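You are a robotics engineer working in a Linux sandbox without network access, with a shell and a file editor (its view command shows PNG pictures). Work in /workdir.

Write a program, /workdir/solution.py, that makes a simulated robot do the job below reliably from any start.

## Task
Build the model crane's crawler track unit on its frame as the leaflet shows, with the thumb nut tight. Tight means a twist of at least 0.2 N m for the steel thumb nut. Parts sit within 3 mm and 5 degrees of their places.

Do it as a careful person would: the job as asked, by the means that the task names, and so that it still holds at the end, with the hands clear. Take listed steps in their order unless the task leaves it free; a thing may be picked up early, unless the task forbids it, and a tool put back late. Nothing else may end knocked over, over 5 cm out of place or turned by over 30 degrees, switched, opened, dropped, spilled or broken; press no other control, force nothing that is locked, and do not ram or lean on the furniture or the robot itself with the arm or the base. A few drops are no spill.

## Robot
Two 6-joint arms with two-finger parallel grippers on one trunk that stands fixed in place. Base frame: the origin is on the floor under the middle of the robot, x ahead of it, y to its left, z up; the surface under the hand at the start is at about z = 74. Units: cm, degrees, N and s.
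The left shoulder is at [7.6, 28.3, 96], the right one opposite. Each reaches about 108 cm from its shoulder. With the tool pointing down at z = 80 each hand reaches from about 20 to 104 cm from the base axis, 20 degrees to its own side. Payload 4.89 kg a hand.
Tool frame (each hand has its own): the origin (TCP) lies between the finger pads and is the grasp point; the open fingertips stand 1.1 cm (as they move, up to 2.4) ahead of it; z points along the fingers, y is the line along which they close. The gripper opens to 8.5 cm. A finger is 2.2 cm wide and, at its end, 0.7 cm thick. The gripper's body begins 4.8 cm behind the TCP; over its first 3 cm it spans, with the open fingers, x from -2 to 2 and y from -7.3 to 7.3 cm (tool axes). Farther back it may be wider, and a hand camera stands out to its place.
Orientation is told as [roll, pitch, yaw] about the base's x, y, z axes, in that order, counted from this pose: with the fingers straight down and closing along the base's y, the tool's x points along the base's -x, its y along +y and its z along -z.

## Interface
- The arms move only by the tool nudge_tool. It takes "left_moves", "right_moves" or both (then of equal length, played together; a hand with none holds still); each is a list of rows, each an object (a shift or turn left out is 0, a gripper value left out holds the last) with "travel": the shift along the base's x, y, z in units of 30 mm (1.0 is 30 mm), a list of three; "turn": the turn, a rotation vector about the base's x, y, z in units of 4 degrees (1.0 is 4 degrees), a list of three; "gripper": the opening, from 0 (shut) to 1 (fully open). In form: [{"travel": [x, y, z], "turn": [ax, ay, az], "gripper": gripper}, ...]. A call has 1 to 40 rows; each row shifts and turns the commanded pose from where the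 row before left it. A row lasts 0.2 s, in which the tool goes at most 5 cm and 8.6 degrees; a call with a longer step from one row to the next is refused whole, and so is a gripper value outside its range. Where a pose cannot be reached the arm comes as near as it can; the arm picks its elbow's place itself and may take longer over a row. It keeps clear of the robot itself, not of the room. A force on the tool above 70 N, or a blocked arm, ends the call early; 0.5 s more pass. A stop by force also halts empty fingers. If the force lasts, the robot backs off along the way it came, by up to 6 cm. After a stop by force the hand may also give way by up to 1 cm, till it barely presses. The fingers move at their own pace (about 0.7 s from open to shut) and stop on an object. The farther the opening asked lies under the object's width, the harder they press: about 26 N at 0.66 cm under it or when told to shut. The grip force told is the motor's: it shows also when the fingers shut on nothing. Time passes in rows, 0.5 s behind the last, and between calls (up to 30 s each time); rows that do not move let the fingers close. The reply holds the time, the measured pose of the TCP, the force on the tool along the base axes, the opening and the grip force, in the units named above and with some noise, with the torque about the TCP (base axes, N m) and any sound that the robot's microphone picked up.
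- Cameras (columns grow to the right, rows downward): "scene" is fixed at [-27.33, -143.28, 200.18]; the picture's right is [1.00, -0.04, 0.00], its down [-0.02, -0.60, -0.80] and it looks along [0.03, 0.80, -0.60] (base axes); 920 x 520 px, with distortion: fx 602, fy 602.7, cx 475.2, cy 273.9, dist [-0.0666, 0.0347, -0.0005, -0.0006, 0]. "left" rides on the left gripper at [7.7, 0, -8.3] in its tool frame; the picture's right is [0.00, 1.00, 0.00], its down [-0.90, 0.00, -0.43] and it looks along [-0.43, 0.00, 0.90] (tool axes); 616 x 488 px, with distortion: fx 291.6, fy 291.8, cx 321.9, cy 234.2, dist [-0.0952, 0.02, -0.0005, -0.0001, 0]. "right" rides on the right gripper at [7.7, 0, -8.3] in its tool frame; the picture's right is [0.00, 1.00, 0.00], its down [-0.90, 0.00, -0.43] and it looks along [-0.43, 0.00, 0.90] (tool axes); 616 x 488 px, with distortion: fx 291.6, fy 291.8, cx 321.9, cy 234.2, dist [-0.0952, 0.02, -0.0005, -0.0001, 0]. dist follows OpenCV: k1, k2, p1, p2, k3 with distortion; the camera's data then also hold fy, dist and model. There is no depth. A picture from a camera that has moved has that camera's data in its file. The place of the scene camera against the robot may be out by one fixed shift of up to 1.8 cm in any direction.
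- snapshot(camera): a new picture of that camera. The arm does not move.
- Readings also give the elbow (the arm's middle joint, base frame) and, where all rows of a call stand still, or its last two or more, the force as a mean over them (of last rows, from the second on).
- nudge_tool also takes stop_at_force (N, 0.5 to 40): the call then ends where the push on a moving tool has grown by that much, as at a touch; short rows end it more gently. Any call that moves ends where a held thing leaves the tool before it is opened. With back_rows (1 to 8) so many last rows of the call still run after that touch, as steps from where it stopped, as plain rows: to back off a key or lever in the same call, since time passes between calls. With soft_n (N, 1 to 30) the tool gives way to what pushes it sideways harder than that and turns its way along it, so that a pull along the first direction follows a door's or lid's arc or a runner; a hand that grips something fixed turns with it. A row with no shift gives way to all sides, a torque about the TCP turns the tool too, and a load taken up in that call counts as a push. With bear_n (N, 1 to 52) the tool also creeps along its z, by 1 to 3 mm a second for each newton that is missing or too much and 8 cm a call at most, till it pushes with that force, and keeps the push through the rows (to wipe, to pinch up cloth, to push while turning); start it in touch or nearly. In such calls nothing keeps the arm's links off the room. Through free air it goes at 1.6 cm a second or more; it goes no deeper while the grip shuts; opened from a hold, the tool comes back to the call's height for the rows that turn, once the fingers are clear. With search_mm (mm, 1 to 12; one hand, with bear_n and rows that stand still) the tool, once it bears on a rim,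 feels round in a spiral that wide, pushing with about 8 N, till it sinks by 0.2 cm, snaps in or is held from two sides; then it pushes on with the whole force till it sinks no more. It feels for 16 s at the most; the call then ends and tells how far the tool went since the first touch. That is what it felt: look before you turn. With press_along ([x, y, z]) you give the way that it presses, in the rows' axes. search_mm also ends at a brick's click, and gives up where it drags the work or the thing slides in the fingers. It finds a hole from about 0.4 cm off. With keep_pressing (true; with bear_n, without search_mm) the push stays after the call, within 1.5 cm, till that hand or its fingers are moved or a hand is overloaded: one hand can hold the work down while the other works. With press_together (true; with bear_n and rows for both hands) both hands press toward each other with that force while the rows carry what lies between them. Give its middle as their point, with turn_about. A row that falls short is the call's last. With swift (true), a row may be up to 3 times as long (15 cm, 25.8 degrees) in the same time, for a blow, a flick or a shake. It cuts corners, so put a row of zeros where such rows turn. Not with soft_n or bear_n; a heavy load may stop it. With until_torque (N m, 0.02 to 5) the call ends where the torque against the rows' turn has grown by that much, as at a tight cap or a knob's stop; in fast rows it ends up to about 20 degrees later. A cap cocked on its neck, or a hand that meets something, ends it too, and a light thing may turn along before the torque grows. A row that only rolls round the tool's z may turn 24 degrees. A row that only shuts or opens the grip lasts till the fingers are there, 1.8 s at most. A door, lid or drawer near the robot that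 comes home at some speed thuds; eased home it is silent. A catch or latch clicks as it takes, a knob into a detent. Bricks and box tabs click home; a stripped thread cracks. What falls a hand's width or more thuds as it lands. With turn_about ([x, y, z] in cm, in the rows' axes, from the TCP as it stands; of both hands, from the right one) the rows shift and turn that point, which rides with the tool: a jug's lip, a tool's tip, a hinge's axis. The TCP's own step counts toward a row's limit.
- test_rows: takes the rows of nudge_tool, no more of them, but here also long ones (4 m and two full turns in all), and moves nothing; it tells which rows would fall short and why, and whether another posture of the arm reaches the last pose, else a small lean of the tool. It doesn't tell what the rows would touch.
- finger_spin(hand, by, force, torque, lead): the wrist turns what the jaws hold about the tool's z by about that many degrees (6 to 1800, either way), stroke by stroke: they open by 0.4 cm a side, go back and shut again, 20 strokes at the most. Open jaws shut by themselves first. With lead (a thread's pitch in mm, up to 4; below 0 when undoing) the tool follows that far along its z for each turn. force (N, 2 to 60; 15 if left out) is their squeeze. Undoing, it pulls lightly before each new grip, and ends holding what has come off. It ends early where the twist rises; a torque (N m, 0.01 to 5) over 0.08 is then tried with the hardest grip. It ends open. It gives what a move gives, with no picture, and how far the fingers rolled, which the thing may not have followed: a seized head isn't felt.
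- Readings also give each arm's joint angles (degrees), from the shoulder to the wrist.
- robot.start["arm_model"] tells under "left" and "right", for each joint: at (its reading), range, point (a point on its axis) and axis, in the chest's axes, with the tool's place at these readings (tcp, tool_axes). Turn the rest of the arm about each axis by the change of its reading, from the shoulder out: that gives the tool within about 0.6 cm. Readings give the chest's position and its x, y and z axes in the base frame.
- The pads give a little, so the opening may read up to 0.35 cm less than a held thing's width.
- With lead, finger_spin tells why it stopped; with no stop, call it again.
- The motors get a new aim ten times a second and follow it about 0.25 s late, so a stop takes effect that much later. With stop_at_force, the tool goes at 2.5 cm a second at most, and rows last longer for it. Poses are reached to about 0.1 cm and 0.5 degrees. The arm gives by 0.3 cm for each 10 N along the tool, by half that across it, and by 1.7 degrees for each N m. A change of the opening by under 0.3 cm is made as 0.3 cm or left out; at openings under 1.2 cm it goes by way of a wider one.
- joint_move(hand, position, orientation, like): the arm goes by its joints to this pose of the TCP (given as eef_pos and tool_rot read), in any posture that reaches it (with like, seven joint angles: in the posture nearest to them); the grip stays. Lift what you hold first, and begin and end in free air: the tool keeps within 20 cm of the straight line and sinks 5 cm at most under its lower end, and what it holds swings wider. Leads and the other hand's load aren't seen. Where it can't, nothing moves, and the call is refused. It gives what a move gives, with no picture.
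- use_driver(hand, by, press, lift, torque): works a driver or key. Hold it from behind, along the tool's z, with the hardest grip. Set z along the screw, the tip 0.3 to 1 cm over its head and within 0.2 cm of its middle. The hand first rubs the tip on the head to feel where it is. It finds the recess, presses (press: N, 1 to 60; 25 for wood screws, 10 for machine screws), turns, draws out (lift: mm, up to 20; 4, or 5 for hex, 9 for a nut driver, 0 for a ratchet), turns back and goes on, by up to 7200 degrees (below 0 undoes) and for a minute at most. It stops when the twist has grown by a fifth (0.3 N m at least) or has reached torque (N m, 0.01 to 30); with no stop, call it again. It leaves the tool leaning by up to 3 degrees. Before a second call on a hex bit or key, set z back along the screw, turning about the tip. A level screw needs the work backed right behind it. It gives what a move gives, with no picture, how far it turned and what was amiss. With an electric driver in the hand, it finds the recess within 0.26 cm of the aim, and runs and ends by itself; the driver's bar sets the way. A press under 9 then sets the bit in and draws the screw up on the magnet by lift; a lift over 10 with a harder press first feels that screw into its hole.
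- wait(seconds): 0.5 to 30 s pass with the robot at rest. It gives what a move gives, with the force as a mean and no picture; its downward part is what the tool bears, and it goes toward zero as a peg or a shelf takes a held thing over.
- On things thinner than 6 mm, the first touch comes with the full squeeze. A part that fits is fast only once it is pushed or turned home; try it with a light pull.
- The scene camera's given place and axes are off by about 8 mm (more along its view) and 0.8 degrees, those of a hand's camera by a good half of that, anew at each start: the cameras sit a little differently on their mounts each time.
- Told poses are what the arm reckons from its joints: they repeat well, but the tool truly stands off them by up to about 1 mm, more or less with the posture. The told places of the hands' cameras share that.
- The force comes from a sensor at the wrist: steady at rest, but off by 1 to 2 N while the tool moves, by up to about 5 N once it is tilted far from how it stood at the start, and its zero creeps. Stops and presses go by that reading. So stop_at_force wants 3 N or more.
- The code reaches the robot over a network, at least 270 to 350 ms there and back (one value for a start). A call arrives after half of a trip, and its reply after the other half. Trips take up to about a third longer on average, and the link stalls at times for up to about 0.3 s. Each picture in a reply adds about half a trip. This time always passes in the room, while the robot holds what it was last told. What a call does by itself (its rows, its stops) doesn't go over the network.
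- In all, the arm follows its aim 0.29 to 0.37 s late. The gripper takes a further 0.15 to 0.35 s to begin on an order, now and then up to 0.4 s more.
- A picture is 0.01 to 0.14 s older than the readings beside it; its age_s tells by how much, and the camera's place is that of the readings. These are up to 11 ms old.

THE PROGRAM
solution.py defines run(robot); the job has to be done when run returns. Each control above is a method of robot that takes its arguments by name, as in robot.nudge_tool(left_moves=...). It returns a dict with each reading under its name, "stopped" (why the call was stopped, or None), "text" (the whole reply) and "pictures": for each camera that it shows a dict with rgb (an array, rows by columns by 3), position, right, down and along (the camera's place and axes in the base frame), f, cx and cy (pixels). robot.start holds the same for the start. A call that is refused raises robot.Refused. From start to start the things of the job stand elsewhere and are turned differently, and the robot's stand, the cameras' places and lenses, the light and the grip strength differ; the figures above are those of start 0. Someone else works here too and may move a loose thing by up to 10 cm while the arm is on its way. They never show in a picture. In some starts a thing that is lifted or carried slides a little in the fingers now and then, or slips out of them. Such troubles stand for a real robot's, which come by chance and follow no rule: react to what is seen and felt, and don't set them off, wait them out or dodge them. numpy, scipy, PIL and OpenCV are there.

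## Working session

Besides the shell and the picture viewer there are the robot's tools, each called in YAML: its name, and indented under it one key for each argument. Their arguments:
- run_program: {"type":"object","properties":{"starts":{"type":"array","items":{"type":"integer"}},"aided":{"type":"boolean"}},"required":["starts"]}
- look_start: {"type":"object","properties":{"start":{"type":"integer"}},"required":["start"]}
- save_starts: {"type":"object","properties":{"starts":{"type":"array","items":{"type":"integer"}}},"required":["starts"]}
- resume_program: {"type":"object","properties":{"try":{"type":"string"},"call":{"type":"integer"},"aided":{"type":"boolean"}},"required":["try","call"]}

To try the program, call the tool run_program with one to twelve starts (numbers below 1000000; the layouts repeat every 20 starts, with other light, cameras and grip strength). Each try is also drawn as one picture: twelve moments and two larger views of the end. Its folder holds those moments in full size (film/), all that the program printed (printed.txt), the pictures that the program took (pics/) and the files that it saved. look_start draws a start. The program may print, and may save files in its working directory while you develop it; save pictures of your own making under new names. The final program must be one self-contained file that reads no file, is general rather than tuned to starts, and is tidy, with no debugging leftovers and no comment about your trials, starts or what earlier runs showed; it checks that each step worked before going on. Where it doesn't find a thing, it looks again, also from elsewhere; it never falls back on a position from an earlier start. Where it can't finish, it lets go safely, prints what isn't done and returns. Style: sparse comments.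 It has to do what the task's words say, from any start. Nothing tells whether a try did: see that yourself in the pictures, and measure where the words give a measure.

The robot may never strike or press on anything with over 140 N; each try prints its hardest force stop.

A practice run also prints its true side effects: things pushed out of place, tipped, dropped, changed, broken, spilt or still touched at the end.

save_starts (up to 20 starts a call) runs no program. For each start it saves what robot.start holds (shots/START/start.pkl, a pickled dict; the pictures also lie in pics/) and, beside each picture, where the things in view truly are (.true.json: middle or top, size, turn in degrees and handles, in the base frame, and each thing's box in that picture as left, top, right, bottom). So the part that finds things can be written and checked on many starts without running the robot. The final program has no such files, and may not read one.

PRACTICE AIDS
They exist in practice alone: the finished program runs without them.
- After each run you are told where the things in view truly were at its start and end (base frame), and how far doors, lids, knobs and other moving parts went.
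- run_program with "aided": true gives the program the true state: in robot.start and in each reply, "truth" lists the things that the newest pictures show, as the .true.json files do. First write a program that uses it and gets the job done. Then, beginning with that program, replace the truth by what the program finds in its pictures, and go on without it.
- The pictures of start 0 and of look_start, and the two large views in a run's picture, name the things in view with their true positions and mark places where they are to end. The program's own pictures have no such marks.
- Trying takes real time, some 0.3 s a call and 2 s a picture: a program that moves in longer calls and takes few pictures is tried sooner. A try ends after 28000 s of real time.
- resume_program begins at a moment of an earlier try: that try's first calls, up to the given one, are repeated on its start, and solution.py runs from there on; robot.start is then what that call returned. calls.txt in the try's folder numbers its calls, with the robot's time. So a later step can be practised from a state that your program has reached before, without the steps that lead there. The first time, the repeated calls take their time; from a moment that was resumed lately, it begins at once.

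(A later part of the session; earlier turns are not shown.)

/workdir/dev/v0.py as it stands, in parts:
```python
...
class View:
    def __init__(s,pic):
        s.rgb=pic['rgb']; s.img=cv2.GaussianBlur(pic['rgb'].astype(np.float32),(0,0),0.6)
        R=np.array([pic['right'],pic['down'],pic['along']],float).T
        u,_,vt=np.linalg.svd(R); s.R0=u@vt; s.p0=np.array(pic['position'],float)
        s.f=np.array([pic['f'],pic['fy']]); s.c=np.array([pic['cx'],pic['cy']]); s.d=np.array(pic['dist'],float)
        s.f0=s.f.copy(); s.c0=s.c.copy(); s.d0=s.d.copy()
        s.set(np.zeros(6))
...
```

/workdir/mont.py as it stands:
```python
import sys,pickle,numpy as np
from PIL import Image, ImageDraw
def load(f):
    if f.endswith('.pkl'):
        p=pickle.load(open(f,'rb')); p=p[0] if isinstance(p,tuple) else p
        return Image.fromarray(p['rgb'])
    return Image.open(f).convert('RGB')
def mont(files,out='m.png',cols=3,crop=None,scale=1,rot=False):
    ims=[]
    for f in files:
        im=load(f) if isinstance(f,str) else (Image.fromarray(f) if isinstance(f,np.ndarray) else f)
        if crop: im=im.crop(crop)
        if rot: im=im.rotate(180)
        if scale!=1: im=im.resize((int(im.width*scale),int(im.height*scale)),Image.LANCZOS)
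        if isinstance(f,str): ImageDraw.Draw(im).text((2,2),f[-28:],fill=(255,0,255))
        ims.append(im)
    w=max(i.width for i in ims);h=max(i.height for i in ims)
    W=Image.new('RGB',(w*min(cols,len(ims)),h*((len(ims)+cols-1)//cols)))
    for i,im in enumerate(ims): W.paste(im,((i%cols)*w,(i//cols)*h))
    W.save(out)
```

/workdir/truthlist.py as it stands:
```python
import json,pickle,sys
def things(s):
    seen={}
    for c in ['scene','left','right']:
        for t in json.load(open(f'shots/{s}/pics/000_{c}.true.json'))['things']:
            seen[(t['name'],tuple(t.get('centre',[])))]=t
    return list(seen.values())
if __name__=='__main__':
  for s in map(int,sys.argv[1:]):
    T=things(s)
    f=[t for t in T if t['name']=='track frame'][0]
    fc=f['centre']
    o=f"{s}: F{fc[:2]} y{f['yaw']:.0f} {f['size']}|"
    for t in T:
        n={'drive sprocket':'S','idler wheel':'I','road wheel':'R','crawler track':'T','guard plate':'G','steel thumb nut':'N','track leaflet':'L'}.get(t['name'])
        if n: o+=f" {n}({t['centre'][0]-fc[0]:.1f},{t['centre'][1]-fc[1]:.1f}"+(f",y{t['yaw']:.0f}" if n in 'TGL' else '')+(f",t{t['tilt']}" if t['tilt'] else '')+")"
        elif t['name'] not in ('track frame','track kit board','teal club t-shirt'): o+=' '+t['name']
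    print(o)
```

```bash
cd /workdir
mkdir -p src; cat > src/a_geometry.py <<'E'
"""Builds the model crane's crawler track unit. Lengths are in cm, forces in N."""
import cv2
import numpy as np
from scipy.optimize import least_squares
from scipy.spatial.transform import Rotation

EX, EY, UP = np.eye(3)
TOOL_DOWN = np.diag([-1.0, 1.0, -1.0])


class Stuck(Exception):
    """A step cannot be finished."""


# ---------------------------------------------------------------- geometry

def unit(v):
    return v / np.maximum(np.linalg.norm(v, axis=-1, keepdims=True), 1e-12)


def rot(degrees):
    return cv2.Rodrigues(np.radians(np.asarray(degrees, float)))[0]


def rotvec(R):
    return Rotation.from_matrix(R).as_rotvec(degrees=True)


def wrap(angle, period=360.0):
    return (angle + period / 2) % period - period / 2


def bearing(v):
    return np.degrees(np.arctan2(v[1], v[0]))


def swing(a, b):
    """The shortest rotation vector that takes direction a to direction b."""
    axis = np.cross(a, b)
    return unit(axis) * np.degrees(np.arctan2(np.linalg.norm(axis), a @ b))


class Pose:
    def __init__(self, p=(0, 0, 0), R=None):
        self.p = np.array(p, float)
        self.R = np.eye(3) if R is None else R

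    def __call__(self, points):
        return np.asarray(points) @ self.R.T + self.p

    def __matmul__(self, other):
        return Pose(self(other.p), self.R @ other.R)

    def __add__(self, shift):
        return Pose(self.p + shift, self.R)

    def local(self, points):
        return (points - self.p) @ self.R

    def inverse(self):
        return Pose(-self.p @ self.R, self.R.T)

    def turned(self, degrees):
        return Pose(self.p, rot(degrees) @ self.R)

    @property
    def tilt(self):
        return np.degrees(np.arccos(min(1.0, abs(self.R[2, 2]))))


def polar(radius, degrees):
    a = np.radians(degrees)
    return np.stack([radius * np.cos(a), radius * np.sin(a)], -1)


def circle(radius, x=0.0, y=0.0):
    return polar(radius, np.linspace(0, 360, max(12, int(30 * radius)), endpoint=False)) + (x, y)


def rectangle(a, b, x=0.0, y=0.0):
    return np.array([(a, b), (-a, b), (-a, -b), (a, -b)]) + (x, y)


def oval(radius, half):
    end = polar(radius, np.linspace(0, 180, 25)) + (0, half)
    return np.vstack([end, -end])


def toothed(tooth, count):
    return np.vstack([np.array(tooth) @ rot(UP * 360 * k / count)[:2, :2].T for k in range(count)])


def cleated(radius, half, rise, width, count):
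    run = 2 * half + np.pi * radius
    points = []
    for s in np.arange(count // 2) * 2 * run / count:
        out = polar(1.0, np.degrees(max(s - 2 * half, 0) / radius))
        foot = radius * out + (0, min(s, 2 * half) - half)
        side = width / 2 * np.array([-out[1], out[0]])
        points += [foot - side, foot - side + rise * out, foot + side + rise * out, foot + side]
    return np.vstack([points, -np.array(points)])


def along(loop, z=0.0, spacing=0.28):
    """Points and tangents along a closed polygon."""
    points, tangents = [], []
    for a, b in zip(loop, np.roll(loop, -1, 0)):
        n = int(np.ceil(np.linalg.norm(b - a) / spacing))
        points += [(*(a + (b - a) * (k + 0.5) / n), z) for k in range(n)]
        tangents += [(*unit(b - a), 0.0)] * n
    return np.array(points), np.array(tangents)


def box_distance(P, low, high):
    q = np.maximum(np.array(low) - P, P - np.array(high))
    return np.linalg.norm(np.maximum(q, 0), axis=-1) + np.minimum(q.max(-1), 0)


def extruded(across, above):
    return np.hypot(np.maximum(across, 0), np.maximum(above, 0)) + np.minimum(np.maximum(across, above), 0)


# ---------------------------------------------------------------- the kit

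class Shape:
    """A flat part: an outline with holes, drawn out along z to both sides of its origin."""
    CELL = 0.025

    def __init__(self, name, height, outline, holes, period, colour, bevel=0.0, is_round=False):
        self.name, self.height, self.period, self.colour = name, height, period, colour
        self.is_round = is_round
        self.half = np.abs(outline).max(0)
        self.radius = np.linalg.norm(outline, axis=1).max()
        self.is_long = self.half[1] > 2 * self.half[0]
        loops = [along(outline, height / 2 - bevel)] + [along(hole[::-1], height / 2) for hole in holes]
        self.points, self.tangents = (np.vstack(part) for part in zip(*loops))
        self.normals = np.cross(self.tangents, UP)
        self.open_wall = np.concatenate([np.full(len(p), len(p) > 20) for p, _ in loops])
        self.hull = np.vstack([along(outline, z)[0] for z in (-height / 2, height / 2)])
        self.corner = -self.half - 2.0
        image = np.zeros((-2 * self.corner[::-1] / self.CELL).astype(int) + 1, np.uint8)
        cv2.fillPoly(image, [np.rint((p - self.corner) / self.CELL).astype(np.int32) for p in [outline] + holes], 1)
        outside, inside = (cv2.distanceTransform(m, cv2.DIST_L2, 5) for m in (1 - image, image))
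        self.field = (outside - inside).T * self.CELL

    def distance(self, P):
        near = np.clip(P[..., :2], self.corner, -self.corner - self.CELL)
        cell = np.rint((near - self.corner) / self.CELL).astype(int)
        across = self.field[cell[..., 0], cell[..., 1]] + np.linalg.norm(P[..., :2] - near, axis=-1)
        return extruded(across, np.abs(P[..., 2]) - self.height / 2)

    def edges(self, eye):
        """Points and tangents of the edges that show from the eye."""
        flip = np.array([1.0, 1.0, 1.0 if eye[2] > 0 else -1.0])
        rays = unit(eye - self.points * flip)
        facing = (rays * self.normals).sum(1)
        sliver = self.open_wall & (facing > 0.005) & (facing < 0.09)
        top = ~sliver & (self.open_wall | (rays[:, 2] * flip[2] > 0.3))
        bottom = self.open_wall & (facing >= 0.09)
        points = [self.points[top] * flip, self.points[bottom] * flip * (1, 1, -1)]
        tangents = [self.tangents[top], self.tangents[bottom]]
        away = np.linalg.norm(eye[:2])
        if self.is_round and away > 0.4 * np.linalg.norm(eye) + self.radius:
            graze = np.degrees(np.arccos(self.radius / away))
            for xy in polar(self.radius, bearing(eye) + np.array([-graze, graze])):
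                points.append([(*xy, z * self.height) for z in (-0.4, -0.3, -0.2, 0.2, 0.3, 0.4)])
                tangents.append([UP] * 6)
        return np.vstack(points), np.vstack(tangents)


def wheel(name, radius, colour):
    holes = [circle(0.413)] + [circle(0.119 * radius, *xy) for xy in polar(0.58 * radius, np.arange(0, 360, 60))]
    return Shape(name, 1.8, circle(radius), holes, 60, colour, bevel=0.1, is_round=True)


SPAN = 6.3
SPROCKET = Shape("drive sprocket", 1.8, toothed([(1.78, -0.29), (2.2, -0.157), (2.2, 0.157), (1.78, 0.29)], 12),
                 [rectangle(0.468, 0.468)], 90, "orange")
IDLER = wheel("idler wheel", 2.2, "yellow")
ROAD_WHEEL = wheel("road wheel", 1.7, "grey")
TRACK = Shape("crawler track", 1.8, cleated(2.58, SPAN, 0.12, 0.5, 46), [oval(2.235, SPAN)], 180, "black")
GUARD = Shape("guard plate", 0.8, rectangle(1.4, 7.2),
              [circle(0.33, -0.5, SPAN), circle(0.33, -0.5, -SPAN), circle(0.33, 0.6, 0)], 360, "green")
NUT = Shape("thumb nut", 1.4, circle(1.275), [circle(0.312)], 0, "grey", is_round=True)


class FrameShape:
    """The frame. Its origin is on the plate's top, x points to the stud and y to the square shaft."""
    name = "track frame"
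    radius = SPAN + 2.8
    # x, y, top, radius, radius of the bright end face
    POSTS = [(-0.5, -2.1, 1.7, 0.4, 0.285), (-0.5, 2.1, 1.7, 0.4, 0.285), (0, -SPAN, 2.5, 0.3, 0.185),
             (0, SPAN, 2.5, 0.3, 0.185), (1.1, 0, 3.8, 0.3, 0.2),
             (0, -SPAN, 1.85, 0.4, 0), (0, SPAN, 1.85, 0.6, 0), (1.1, 0, 1.85, 0.6, 0)]

    def __init__(self):
        loops = [along(oval(2.797, SPAN), spacing=0.5)]
        loops += [along(circle(face, x, y), top) for x, y, top, _, face in self.POSTS if face]
        self.points, self.tangents = (np.vstack(part) for part in zip(*loops))

    def distance(self, P):
        x, y, z = np.moveaxis(P, -1, 0)
        plate = extruded(np.hypot(x, np.maximum(np.abs(y) - SPAN, 0)) - 2.8, z)
        return np.min([plate] + [extruded(np.hypot(x - a, y - b) - r, z - top) for a, b, top, r, _ in self.POSTS], 0)

    def edges(self, eye):
        facing = ((eye - self.points) * np.cross(self.tangents, UP)).sum(1)
        shown = (facing < 0) | (self.points[:, 2] > 0)
        return self.points[shown], self.tangents[shown]


FRAME = FrameShape()
BOARD_LOW, BOARD_HIGH = np.array([-9.0, -26.0, -1.9]), np.array([16.0, 26.0, -0.6])


class Body:
    """A shape at a pose, with the share of its edges that the pictures bore out."""

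    def __init__(self, shape, pose, score=1.0):
        self.shape, self.pose, self.score = shape, pose, score

    def distance(self, P):
        return self.shape.distance(self.pose.local(P))


# ---------------------------------------------------------------- the hand

MAX_OPENING = 8.5


def fingertip(opening):
    """How far the fingertips stand ahead of the TCP."""
    return np.sqrt(5.75 ** 2 - (opening / 2 - 0.57) ** 2) - 3.3


def slab(first, second, n=5):
    """Points that fill the solid between two sections (z, x from, x to, y from, y to)."""
    u, v, w = np.mgrid[0:1:n * 1j, 0:1:n * 1j, 0:1:n * 1j].reshape(3, -1, 1)
    s = np.array(first) * (1 - u) + np.array(second) * u
    return np.c_[s[:, 1:2] * (1 - v) + s[:, 2:3] * v, s[:, 3:4] * (1 - w) + s[:, 4:5] * w, s[:, 0]]


def finger_slabs(opening):
    a, tip = opening / 2, fingertip(opening)
    sections = [(tip, 1.1, a, a + 0.72), (tip - 1.8, 1.1, a, a + 0.8), (tip - 2.0, 1.1, a, a + 1.3),
                (tip - 3.7, 1.1, a, a + 2.4), (tip - 3.8, 1.95, a, a + 3.1),
                (-4.8, 1.95, 0.55 * a, 0.6 * a + 4.8), (-7.8, 1.95, 0, 0.3 * a + 5.8)]
    return [slab((z0, -x0, x0, s * in0, s * out0), (z1, -x1, x1, s * in1, s * out1))
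            for (z0, x0, in0, out0), (z1, x1, in1, out1) in zip(sections, sections[1:]) for s in (-1, 1)]


PALM = slab((-6.2, -2, 2, -3, 3), (-7.8, -3, 3, -4, 4))
WRIST = np.vstack([PALM, slab((-7.3, 6.3, 10.2, -2.2, 2.2), (-11.5, 6.3, 10.2, -2.2, 2.2)),
                   slab((-7.5, -5.5, 3.8, -3.8, 3.8), (-18, -4.5, 4.5, -4.5, 4.5)),
                   slab((-18, -5, 5, -5, 5), (-30, -5.5, 5.5, -5.5, 5.5))])


def hand_points(opening):
    return np.vstack(finger_slabs(opening) + [WRIST])

E
cat > src/b_vision.py <<'E'

# ---------------------------------------------------------------- vision

class View:
    """A picture with its camera. The mount corrects the camera's told pose."""
    BINS = 8

    def __init__(self, picture, mount=Pose()):
        self.rgb = np.ascontiguousarray(picture["rgb"])
        self.size = np.array(self.rgb.shape[1::-1])
        u, _, vt = np.linalg.svd(np.array([picture["right"], picture["down"], picture["along"]], float).T)
        self.told = Pose(picture["position"], u @ vt)
        self.camera = self.told @ mount
        self.focal = np.array([picture["f"], picture.get("fy", picture["f"])])
        self.centre = np.array([picture["cx"], picture["cy"]])
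        self.dist = np.array(picture.get("dist", np.zeros(5)), float)
        self.free = np.zeros(self.rgb.shape[:2], np.uint8)
        self.free[4:-4, 4:-4] = 1
        self.tool = None
        smooth = cv2.GaussianBlur(self.rgb.astype(np.float32), (0, 0), 0.6)
        self.gx, self.gy = (cv2.Scharr(smooth, cv2.CV_32F, *d) / 32 for d in ((1, 0), (0, 1)))
        self.noise = float(np.median(np.linalg.norm(self.gx, axis=2)))
        self._response = None

    def project(self, X):
        q = self.camera.local(X)
        x, y = (q[..., k] / np.maximum(q[..., 2], 0.5) for k in (0, 1))
        k1, k2, p1, p2, k3 = self.dist
        r = np.minimum(x * x + y * y, 4.0)
        k = 1 + r * (k1 + r * (k2 + r * k3))
        bent = [x * k + 2 * p1 * x * y + p2 * (r + 2 * x * x), y * k + 2 * p2 * x * y + p1 * (r + 2 * y * y)]
        return np.stack(bent, -1) * self.focal + self.centre

    def project_edges(self, X, T):
        uv = self.project(X)
        t = unit(self.project(X + 0.01 * T) - uv)
        return uv, np.c_[t[:, 1], -t[:, 0]]

    def mask_hand(self, tool, opening):
        self.tool = tool
        for points in finger_slabs(opening) + [PALM]:
            hull = cv2.convexHull(np.rint(self.project(tool(points))).astype(np.int32))
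            cv2.fillConvexPoly(self.free, hull, 0)
            cv2.polylines(self.free, [hull], True, 0, 7)

    def shows(self, X):
        uv = np.clip(np.rint(self.project(X)), 0, self.size - 1).astype(int)
        return self.free[uv[..., 1], uv[..., 0]] > 0

    def colours(self, X):
        """Colours at a grid of points."""
        uv = self.project(X).astype(np.float32)
        return cv2.remap(cv2.GaussianBlur(self.rgb, (0, 0), 1.0), uv[..., 0], uv[..., 1], cv2.INTER_LINEAR)

    @property
    def response(self):
        """For each direction, how clearly an edge runs that way near each pixel."""
        if self._response is None:
            xx, xy, yy = ((a * b).sum(2) for a, b in ((self.gx, self.gx), (self.gx, self.gy), (self.gy, self.gy)))
            strength = np.sqrt(xx + yy)
            crest = (strength / (cv2.dilate(strength, np.ones((3, 3))) + 1e-3)) ** 4
            weight = np.clip((strength - 2 * self.noise) / (4 + 2 * self.noise), 0, 1) * crest * self.free
            angle = 0.5 * np.arctan2(2 * xy, xx - yy)
            maps = [weight * np.cos(angle - np.pi * k / self.BINS) ** 8 for k in range(self.BINS)]
            self._response = np.array([cv2.GaussianBlur(cv2.dilate(m, np.ones((3, 3))), (0, 0), 0.8) for m in maps])
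        return self._response


class Match:
    """The picture edges that lie within reach (pixels) of a body's visible edges."""

    def __init__(self, view, body, others, reach):
        local, T = body.shape.edges(body.pose.local(view.camera.p))
        X = body.pose(local)
        sight = X[:, None] + unit(view.camera.p - X)[:, None] * np.arange(0.2, 6, 0.15)[:, None]
        unhidden = body.distance(sight).min(1) > -0.03
        shown = unhidden & view.shows(X)
        for other in others:
            shown &= other.distance(sight).min(1) > 0.05
        self.view, self.possible, self.shown = view, unhidden.sum(), shown.sum()
        uv, n = view.project_edges(X, T @ body.pose.R.T)
        steps = np.arange(-reach - 0.75, reach + 0.76, 0.25)
        scan = (uv[:, None] + steps[:, None] * n[:, None]).astype(np.float32)
        gx, gy = (cv2.remap(g, scan[..., 0], scan[..., 1], cv2.INTER_CUBIC) for g in (view.gx, view.gy))
        nx, ny = n.T[:, :, None, None]
        across, aslant = np.linalg.norm(gx * nx + gy * ny, axis=2), np.linalg.norm(gx * ny - gy * nx, axis=2)
        mid = across[:, 3:-3]
        peak = (mid >= across[:, 2:-4]) & (mid >= across[:, 4:-2])
        peak &= (mid > 1.5 + 2 * view.noise) & (mid > 1.7 * aslant[:, 3:-3])
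        merit = peak * np.sqrt(mid) * np.exp(-(steps[3:-3] / reach) ** 2)
        row, k = np.arange(len(X)), merit.argmax(1) + 3
        a, b, c = across[row, k - 3], across[row, k], across[row, k + 3]
        offset = steps[k] + np.clip(0.375 * (a - c) / np.minimum(a - 2 * b + c, -1e-6), -0.5, 0.5)
        found = shown & peak.any(1)
        self.local, self.normals, self.seen = local[found], n[found], (uv + offset[:, None] * n)[found]

    def errors(self, pose):
        return ((self.view.project(pose(self.local)) - self.seen) * self.normals).sum(1)


def agreement(matches, pose):
    good = sum((np.abs(m.errors(pose)) < 0.9).sum() for m in matches)
    return good / max(sum(m.shown for m in matches), 0.4 * sum(m.possible for m in matches))


def solve(errors, sigma, scale):
    """Robust least squares over pixel errors, with a Gaussian prior on the step."""
    def residuals(x):
        e = errors(x * sigma) / scale
        return np.r_[np.sign(e) * np.sqrt(np.log1p(e * e)), x]
    return least_squares(residuals, np.zeros(len(sigma)), max_nfev=10).x * sigma


LEVEL = np.array([1.0, 1.0, 0.04, 0.1, 0.1, 20.0])
FREE = np.array([1.0, 1.0, 0.5, 10.0, 10.0, 20.0])


def refine(body, views, others=(), sigma=FREE, axes=np.eye(3), reaches=(4, 2.5, 1.5, 1.5)):
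    """Fits a body to the edges in the views; sigma is its freedom along and about the axes."""
    def stepped(x):
        return (pose + axes @ x[:3]).turned(axes @ x[3:])

    pose = body.pose
    for reach in reaches:
        matches = [Match(view, Body(body.shape, pose), others, reach) for view in views]
        pose = stepped(solve(lambda x: np.concatenate([m.errors(stepped(x)) for m in matches]), sigma, reach / 3))
    return Body(body.shape, pose, agreement(matches, pose))


def grid(half, step, first=EX, second=EY):
    a, b = np.meshgrid(*[np.arange(-half, half + 1e-6, step)] * 2)
    return a.reshape(-1, 1) * first + b.reshape(-1, 1) * second


def search(shape, poses, shifts, views, keep=4):
    """Tries each pose at each shift and returns the bodies that fit best."""
    found = []
    for pose in poses:
        total, count = np.zeros(len(shifts)), 1
        for view in views:
            X, T = shape.edges(pose.local(view.camera.p))
            stride = 1 + 2 * (len(X) // 300)
            X, T = pose(X[::stride]), T[::stride] @ pose.R.T
            uv, n = view.project_edges(X, T)
            moved = view.project(pose.p + shifts) - view.project(pose.p)
            width, height = view.size
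            way = np.rint(np.arctan2(n[:, 1], n[:, 0]) / np.pi * view.BINS).astype(int) % view.BINS
            shown = view.shows(X)
            index = (way * width * height + np.rint(uv).astype(int) @ (1, width))[shown]
            total += view.response.take(index[:, None] + np.rint(moved).astype(int) @ (1, width), mode="clip").sum(0)
            count += max(shown.sum(), 0.6 * len(X))
        found.append(Body(shape, pose + shifts[total.argmax()], total.max() / count))
    return sorted(found, key=lambda body: -body.score)[:keep]


def best(bodies):
    return max(bodies, key=lambda body: body.score)


def calibrate(views, frame, mount, others):
    """Finds the camera's mount and the frame's pose together."""
    def apply(x):
        new = mount @ Pose(x[:3], rot(x[3:6]))
        for view in views:
            view.camera = view.told @ new
        return new, (frame + x[6:9]).turned(x[9:])

    def errors(x):
        pose = apply(x)[1]
        return np.concatenate([m.errors(pose) for m in matches])

    matches = []
    for view in views:
        poses = [(frame + UP * z).turned(UP * a) for z in np.arange(-1.2, 1.3, 0.2) for a in (-2, -1, 0, 1, 2)]
        rough = search(FRAME, poses, grid(2.4, 0.1), [view], 1)[0]
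        alone = refine(rough, [view], others, np.array([1, 1, 1, 0.5, 0.5, 3]))
        matches.append(Match(view, alone, others, 1.5))
    sigma = np.array([0.6, 0.6, 0.6, 0.5, 0.5, 0.5, 1, 1, 1, 0.05, 0.05, 3])
    for scale in (20, 4, 1):
        mount, frame = apply(solve(errors, sigma, scale))
    for reach in (2.5, 1.5, 1.5):
        matches = [Match(view, Body(FRAME, frame), others, reach) for view in views]
        mount, frame = apply(solve(errors, sigma, reach / 3))
    return mount, Body(FRAME, frame, agreement(matches, frame))

E
cat > dev/lib.py <<'E'
import glob,pickle,sys,time,json
sys.path.insert(0,'/workdir')
from mont import mont
for _f in sorted(glob.glob('/workdir/src/*.py')): exec(compile(open(_f).read(),_f,'exec'))
np.set_printoptions(precision=3,suppress=True,linewidth=170)
def draw(v,bodies,scale=3,pad=15,full=False,txt=None,size=None,mask=True):
    if isinstance(bodies,Body): bodies=[bodies]
    uv=np.vstack([v.project(b.pose(b.shape.edges(b.pose.local(v.camera.p))[0])) for b in bodies]) if bodies else np.zeros((1,2))
    H,W=v.rgb.shape[:2]
    lo=np.clip(uv.min(0)-pad,0,[W-2,H-2]).astype(int); hi=np.clip(uv.max(0)+pad,lo+2,[W,H]).astype(int)
    if full: lo=np.array([0,0]);hi=np.array([W,H])
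    if size: scale=size/max(hi-lo)
    rgb=v.rgb.copy()
    if mask: rgb[cv2.morphologyEx(v.free,cv2.MORPH_GRADIENT,np.ones((2,2)))>0]=(0,255,255)
    im=cv2.resize(rgb[lo[1]:hi[1],lo[0]:hi[0]],None,fx=scale,fy=scale,interpolation=cv2.INTER_CUBIC)
    for p in (uv-lo+0.5)*scale-0.5: cv2.circle(im,(int(round(p[0]*16)),int(round(p[1]*16))),12,(255,0,255),-1,cv2.LINE_AA,4)
    if txt: cv2.putText(im,txt,(2,12),0,0.42,(0,0,255),1,cv2.LINE_AA)
    return im
E
cat > dev/t1.py <<'E'
from lib import *
D=[pickle.load(open(f'/workdir/runs/003_start0/f{i}.pkl','rb')) for i in range(14)]
def tool(r): return Pose(r['right_eef_pos'],Rotation.from_euler('xyz',r['right_tool_rot'],degrees=True).as_matrix()@TOOL_DOWN)
def mk(d,m=Pose()):
    v=View(d[0],m); v.mask_hand(tool(d[1]),d[1]['right_gripper_width']); return v
for sub in ([0,2,7,9,10,11,12],[5,4,8,9,10,12],[0,2,7,9,11],range(14)):
    t=time.time()
    m,f=calibrate([mk(D[i]) for i in sub],Pose([57.9,-3,75.9]),Pose(),[])
    print(m.p,rotvec(m.R),f.pose.p,rotvec(f.pose.R),f.score,time.time()-t)
ims=[]
for n in ('w0','w2','w3','w4'):
    d=pickle.load(open(f'/workdir/runs/003_start0/{n}.pkl','rb')); v=mk(d,m); print(d[1]['right_gripper_width'],v.noise)
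    ims.append(draw(v,f,1.5,full=True)[300:])
mont(ims,'/workdir/m.png',cols=2)
E
cd dev; python3 t1.py
```

```text
[-0.113  0.377 -0.699] [-0.354 -0.081 -0.096] [57.412 -3.568 75.962] [-0.04   0.098 -0.144] 0.8474399164054337 2.956897735595703
[-0.182  0.392 -0.684] [-0.278  0.134 -0.247] [57.405 -3.556 75.943] [-0.047  0.121  0.043] 0.8311688311688312 2.5777394771575928
[-0.114  0.383 -0.708] [-0.351 -0.076 -0.085] [57.412 -3.569 75.973] [-0.021  0.088 -0.151] 0.8819444444444444 2.1159541606903076
[-0.154  0.375 -0.697] [-0.356  0.05  -0.159] [57.412 -3.56  75.961] [-0.021  0.112 -0.041] 0.8749337572866984 6.053287029266357
5.92 0.6667029857635498
2.51 0.7103638648986816
0.0 0.7187376022338867
8.53 0.6892907023429871
```

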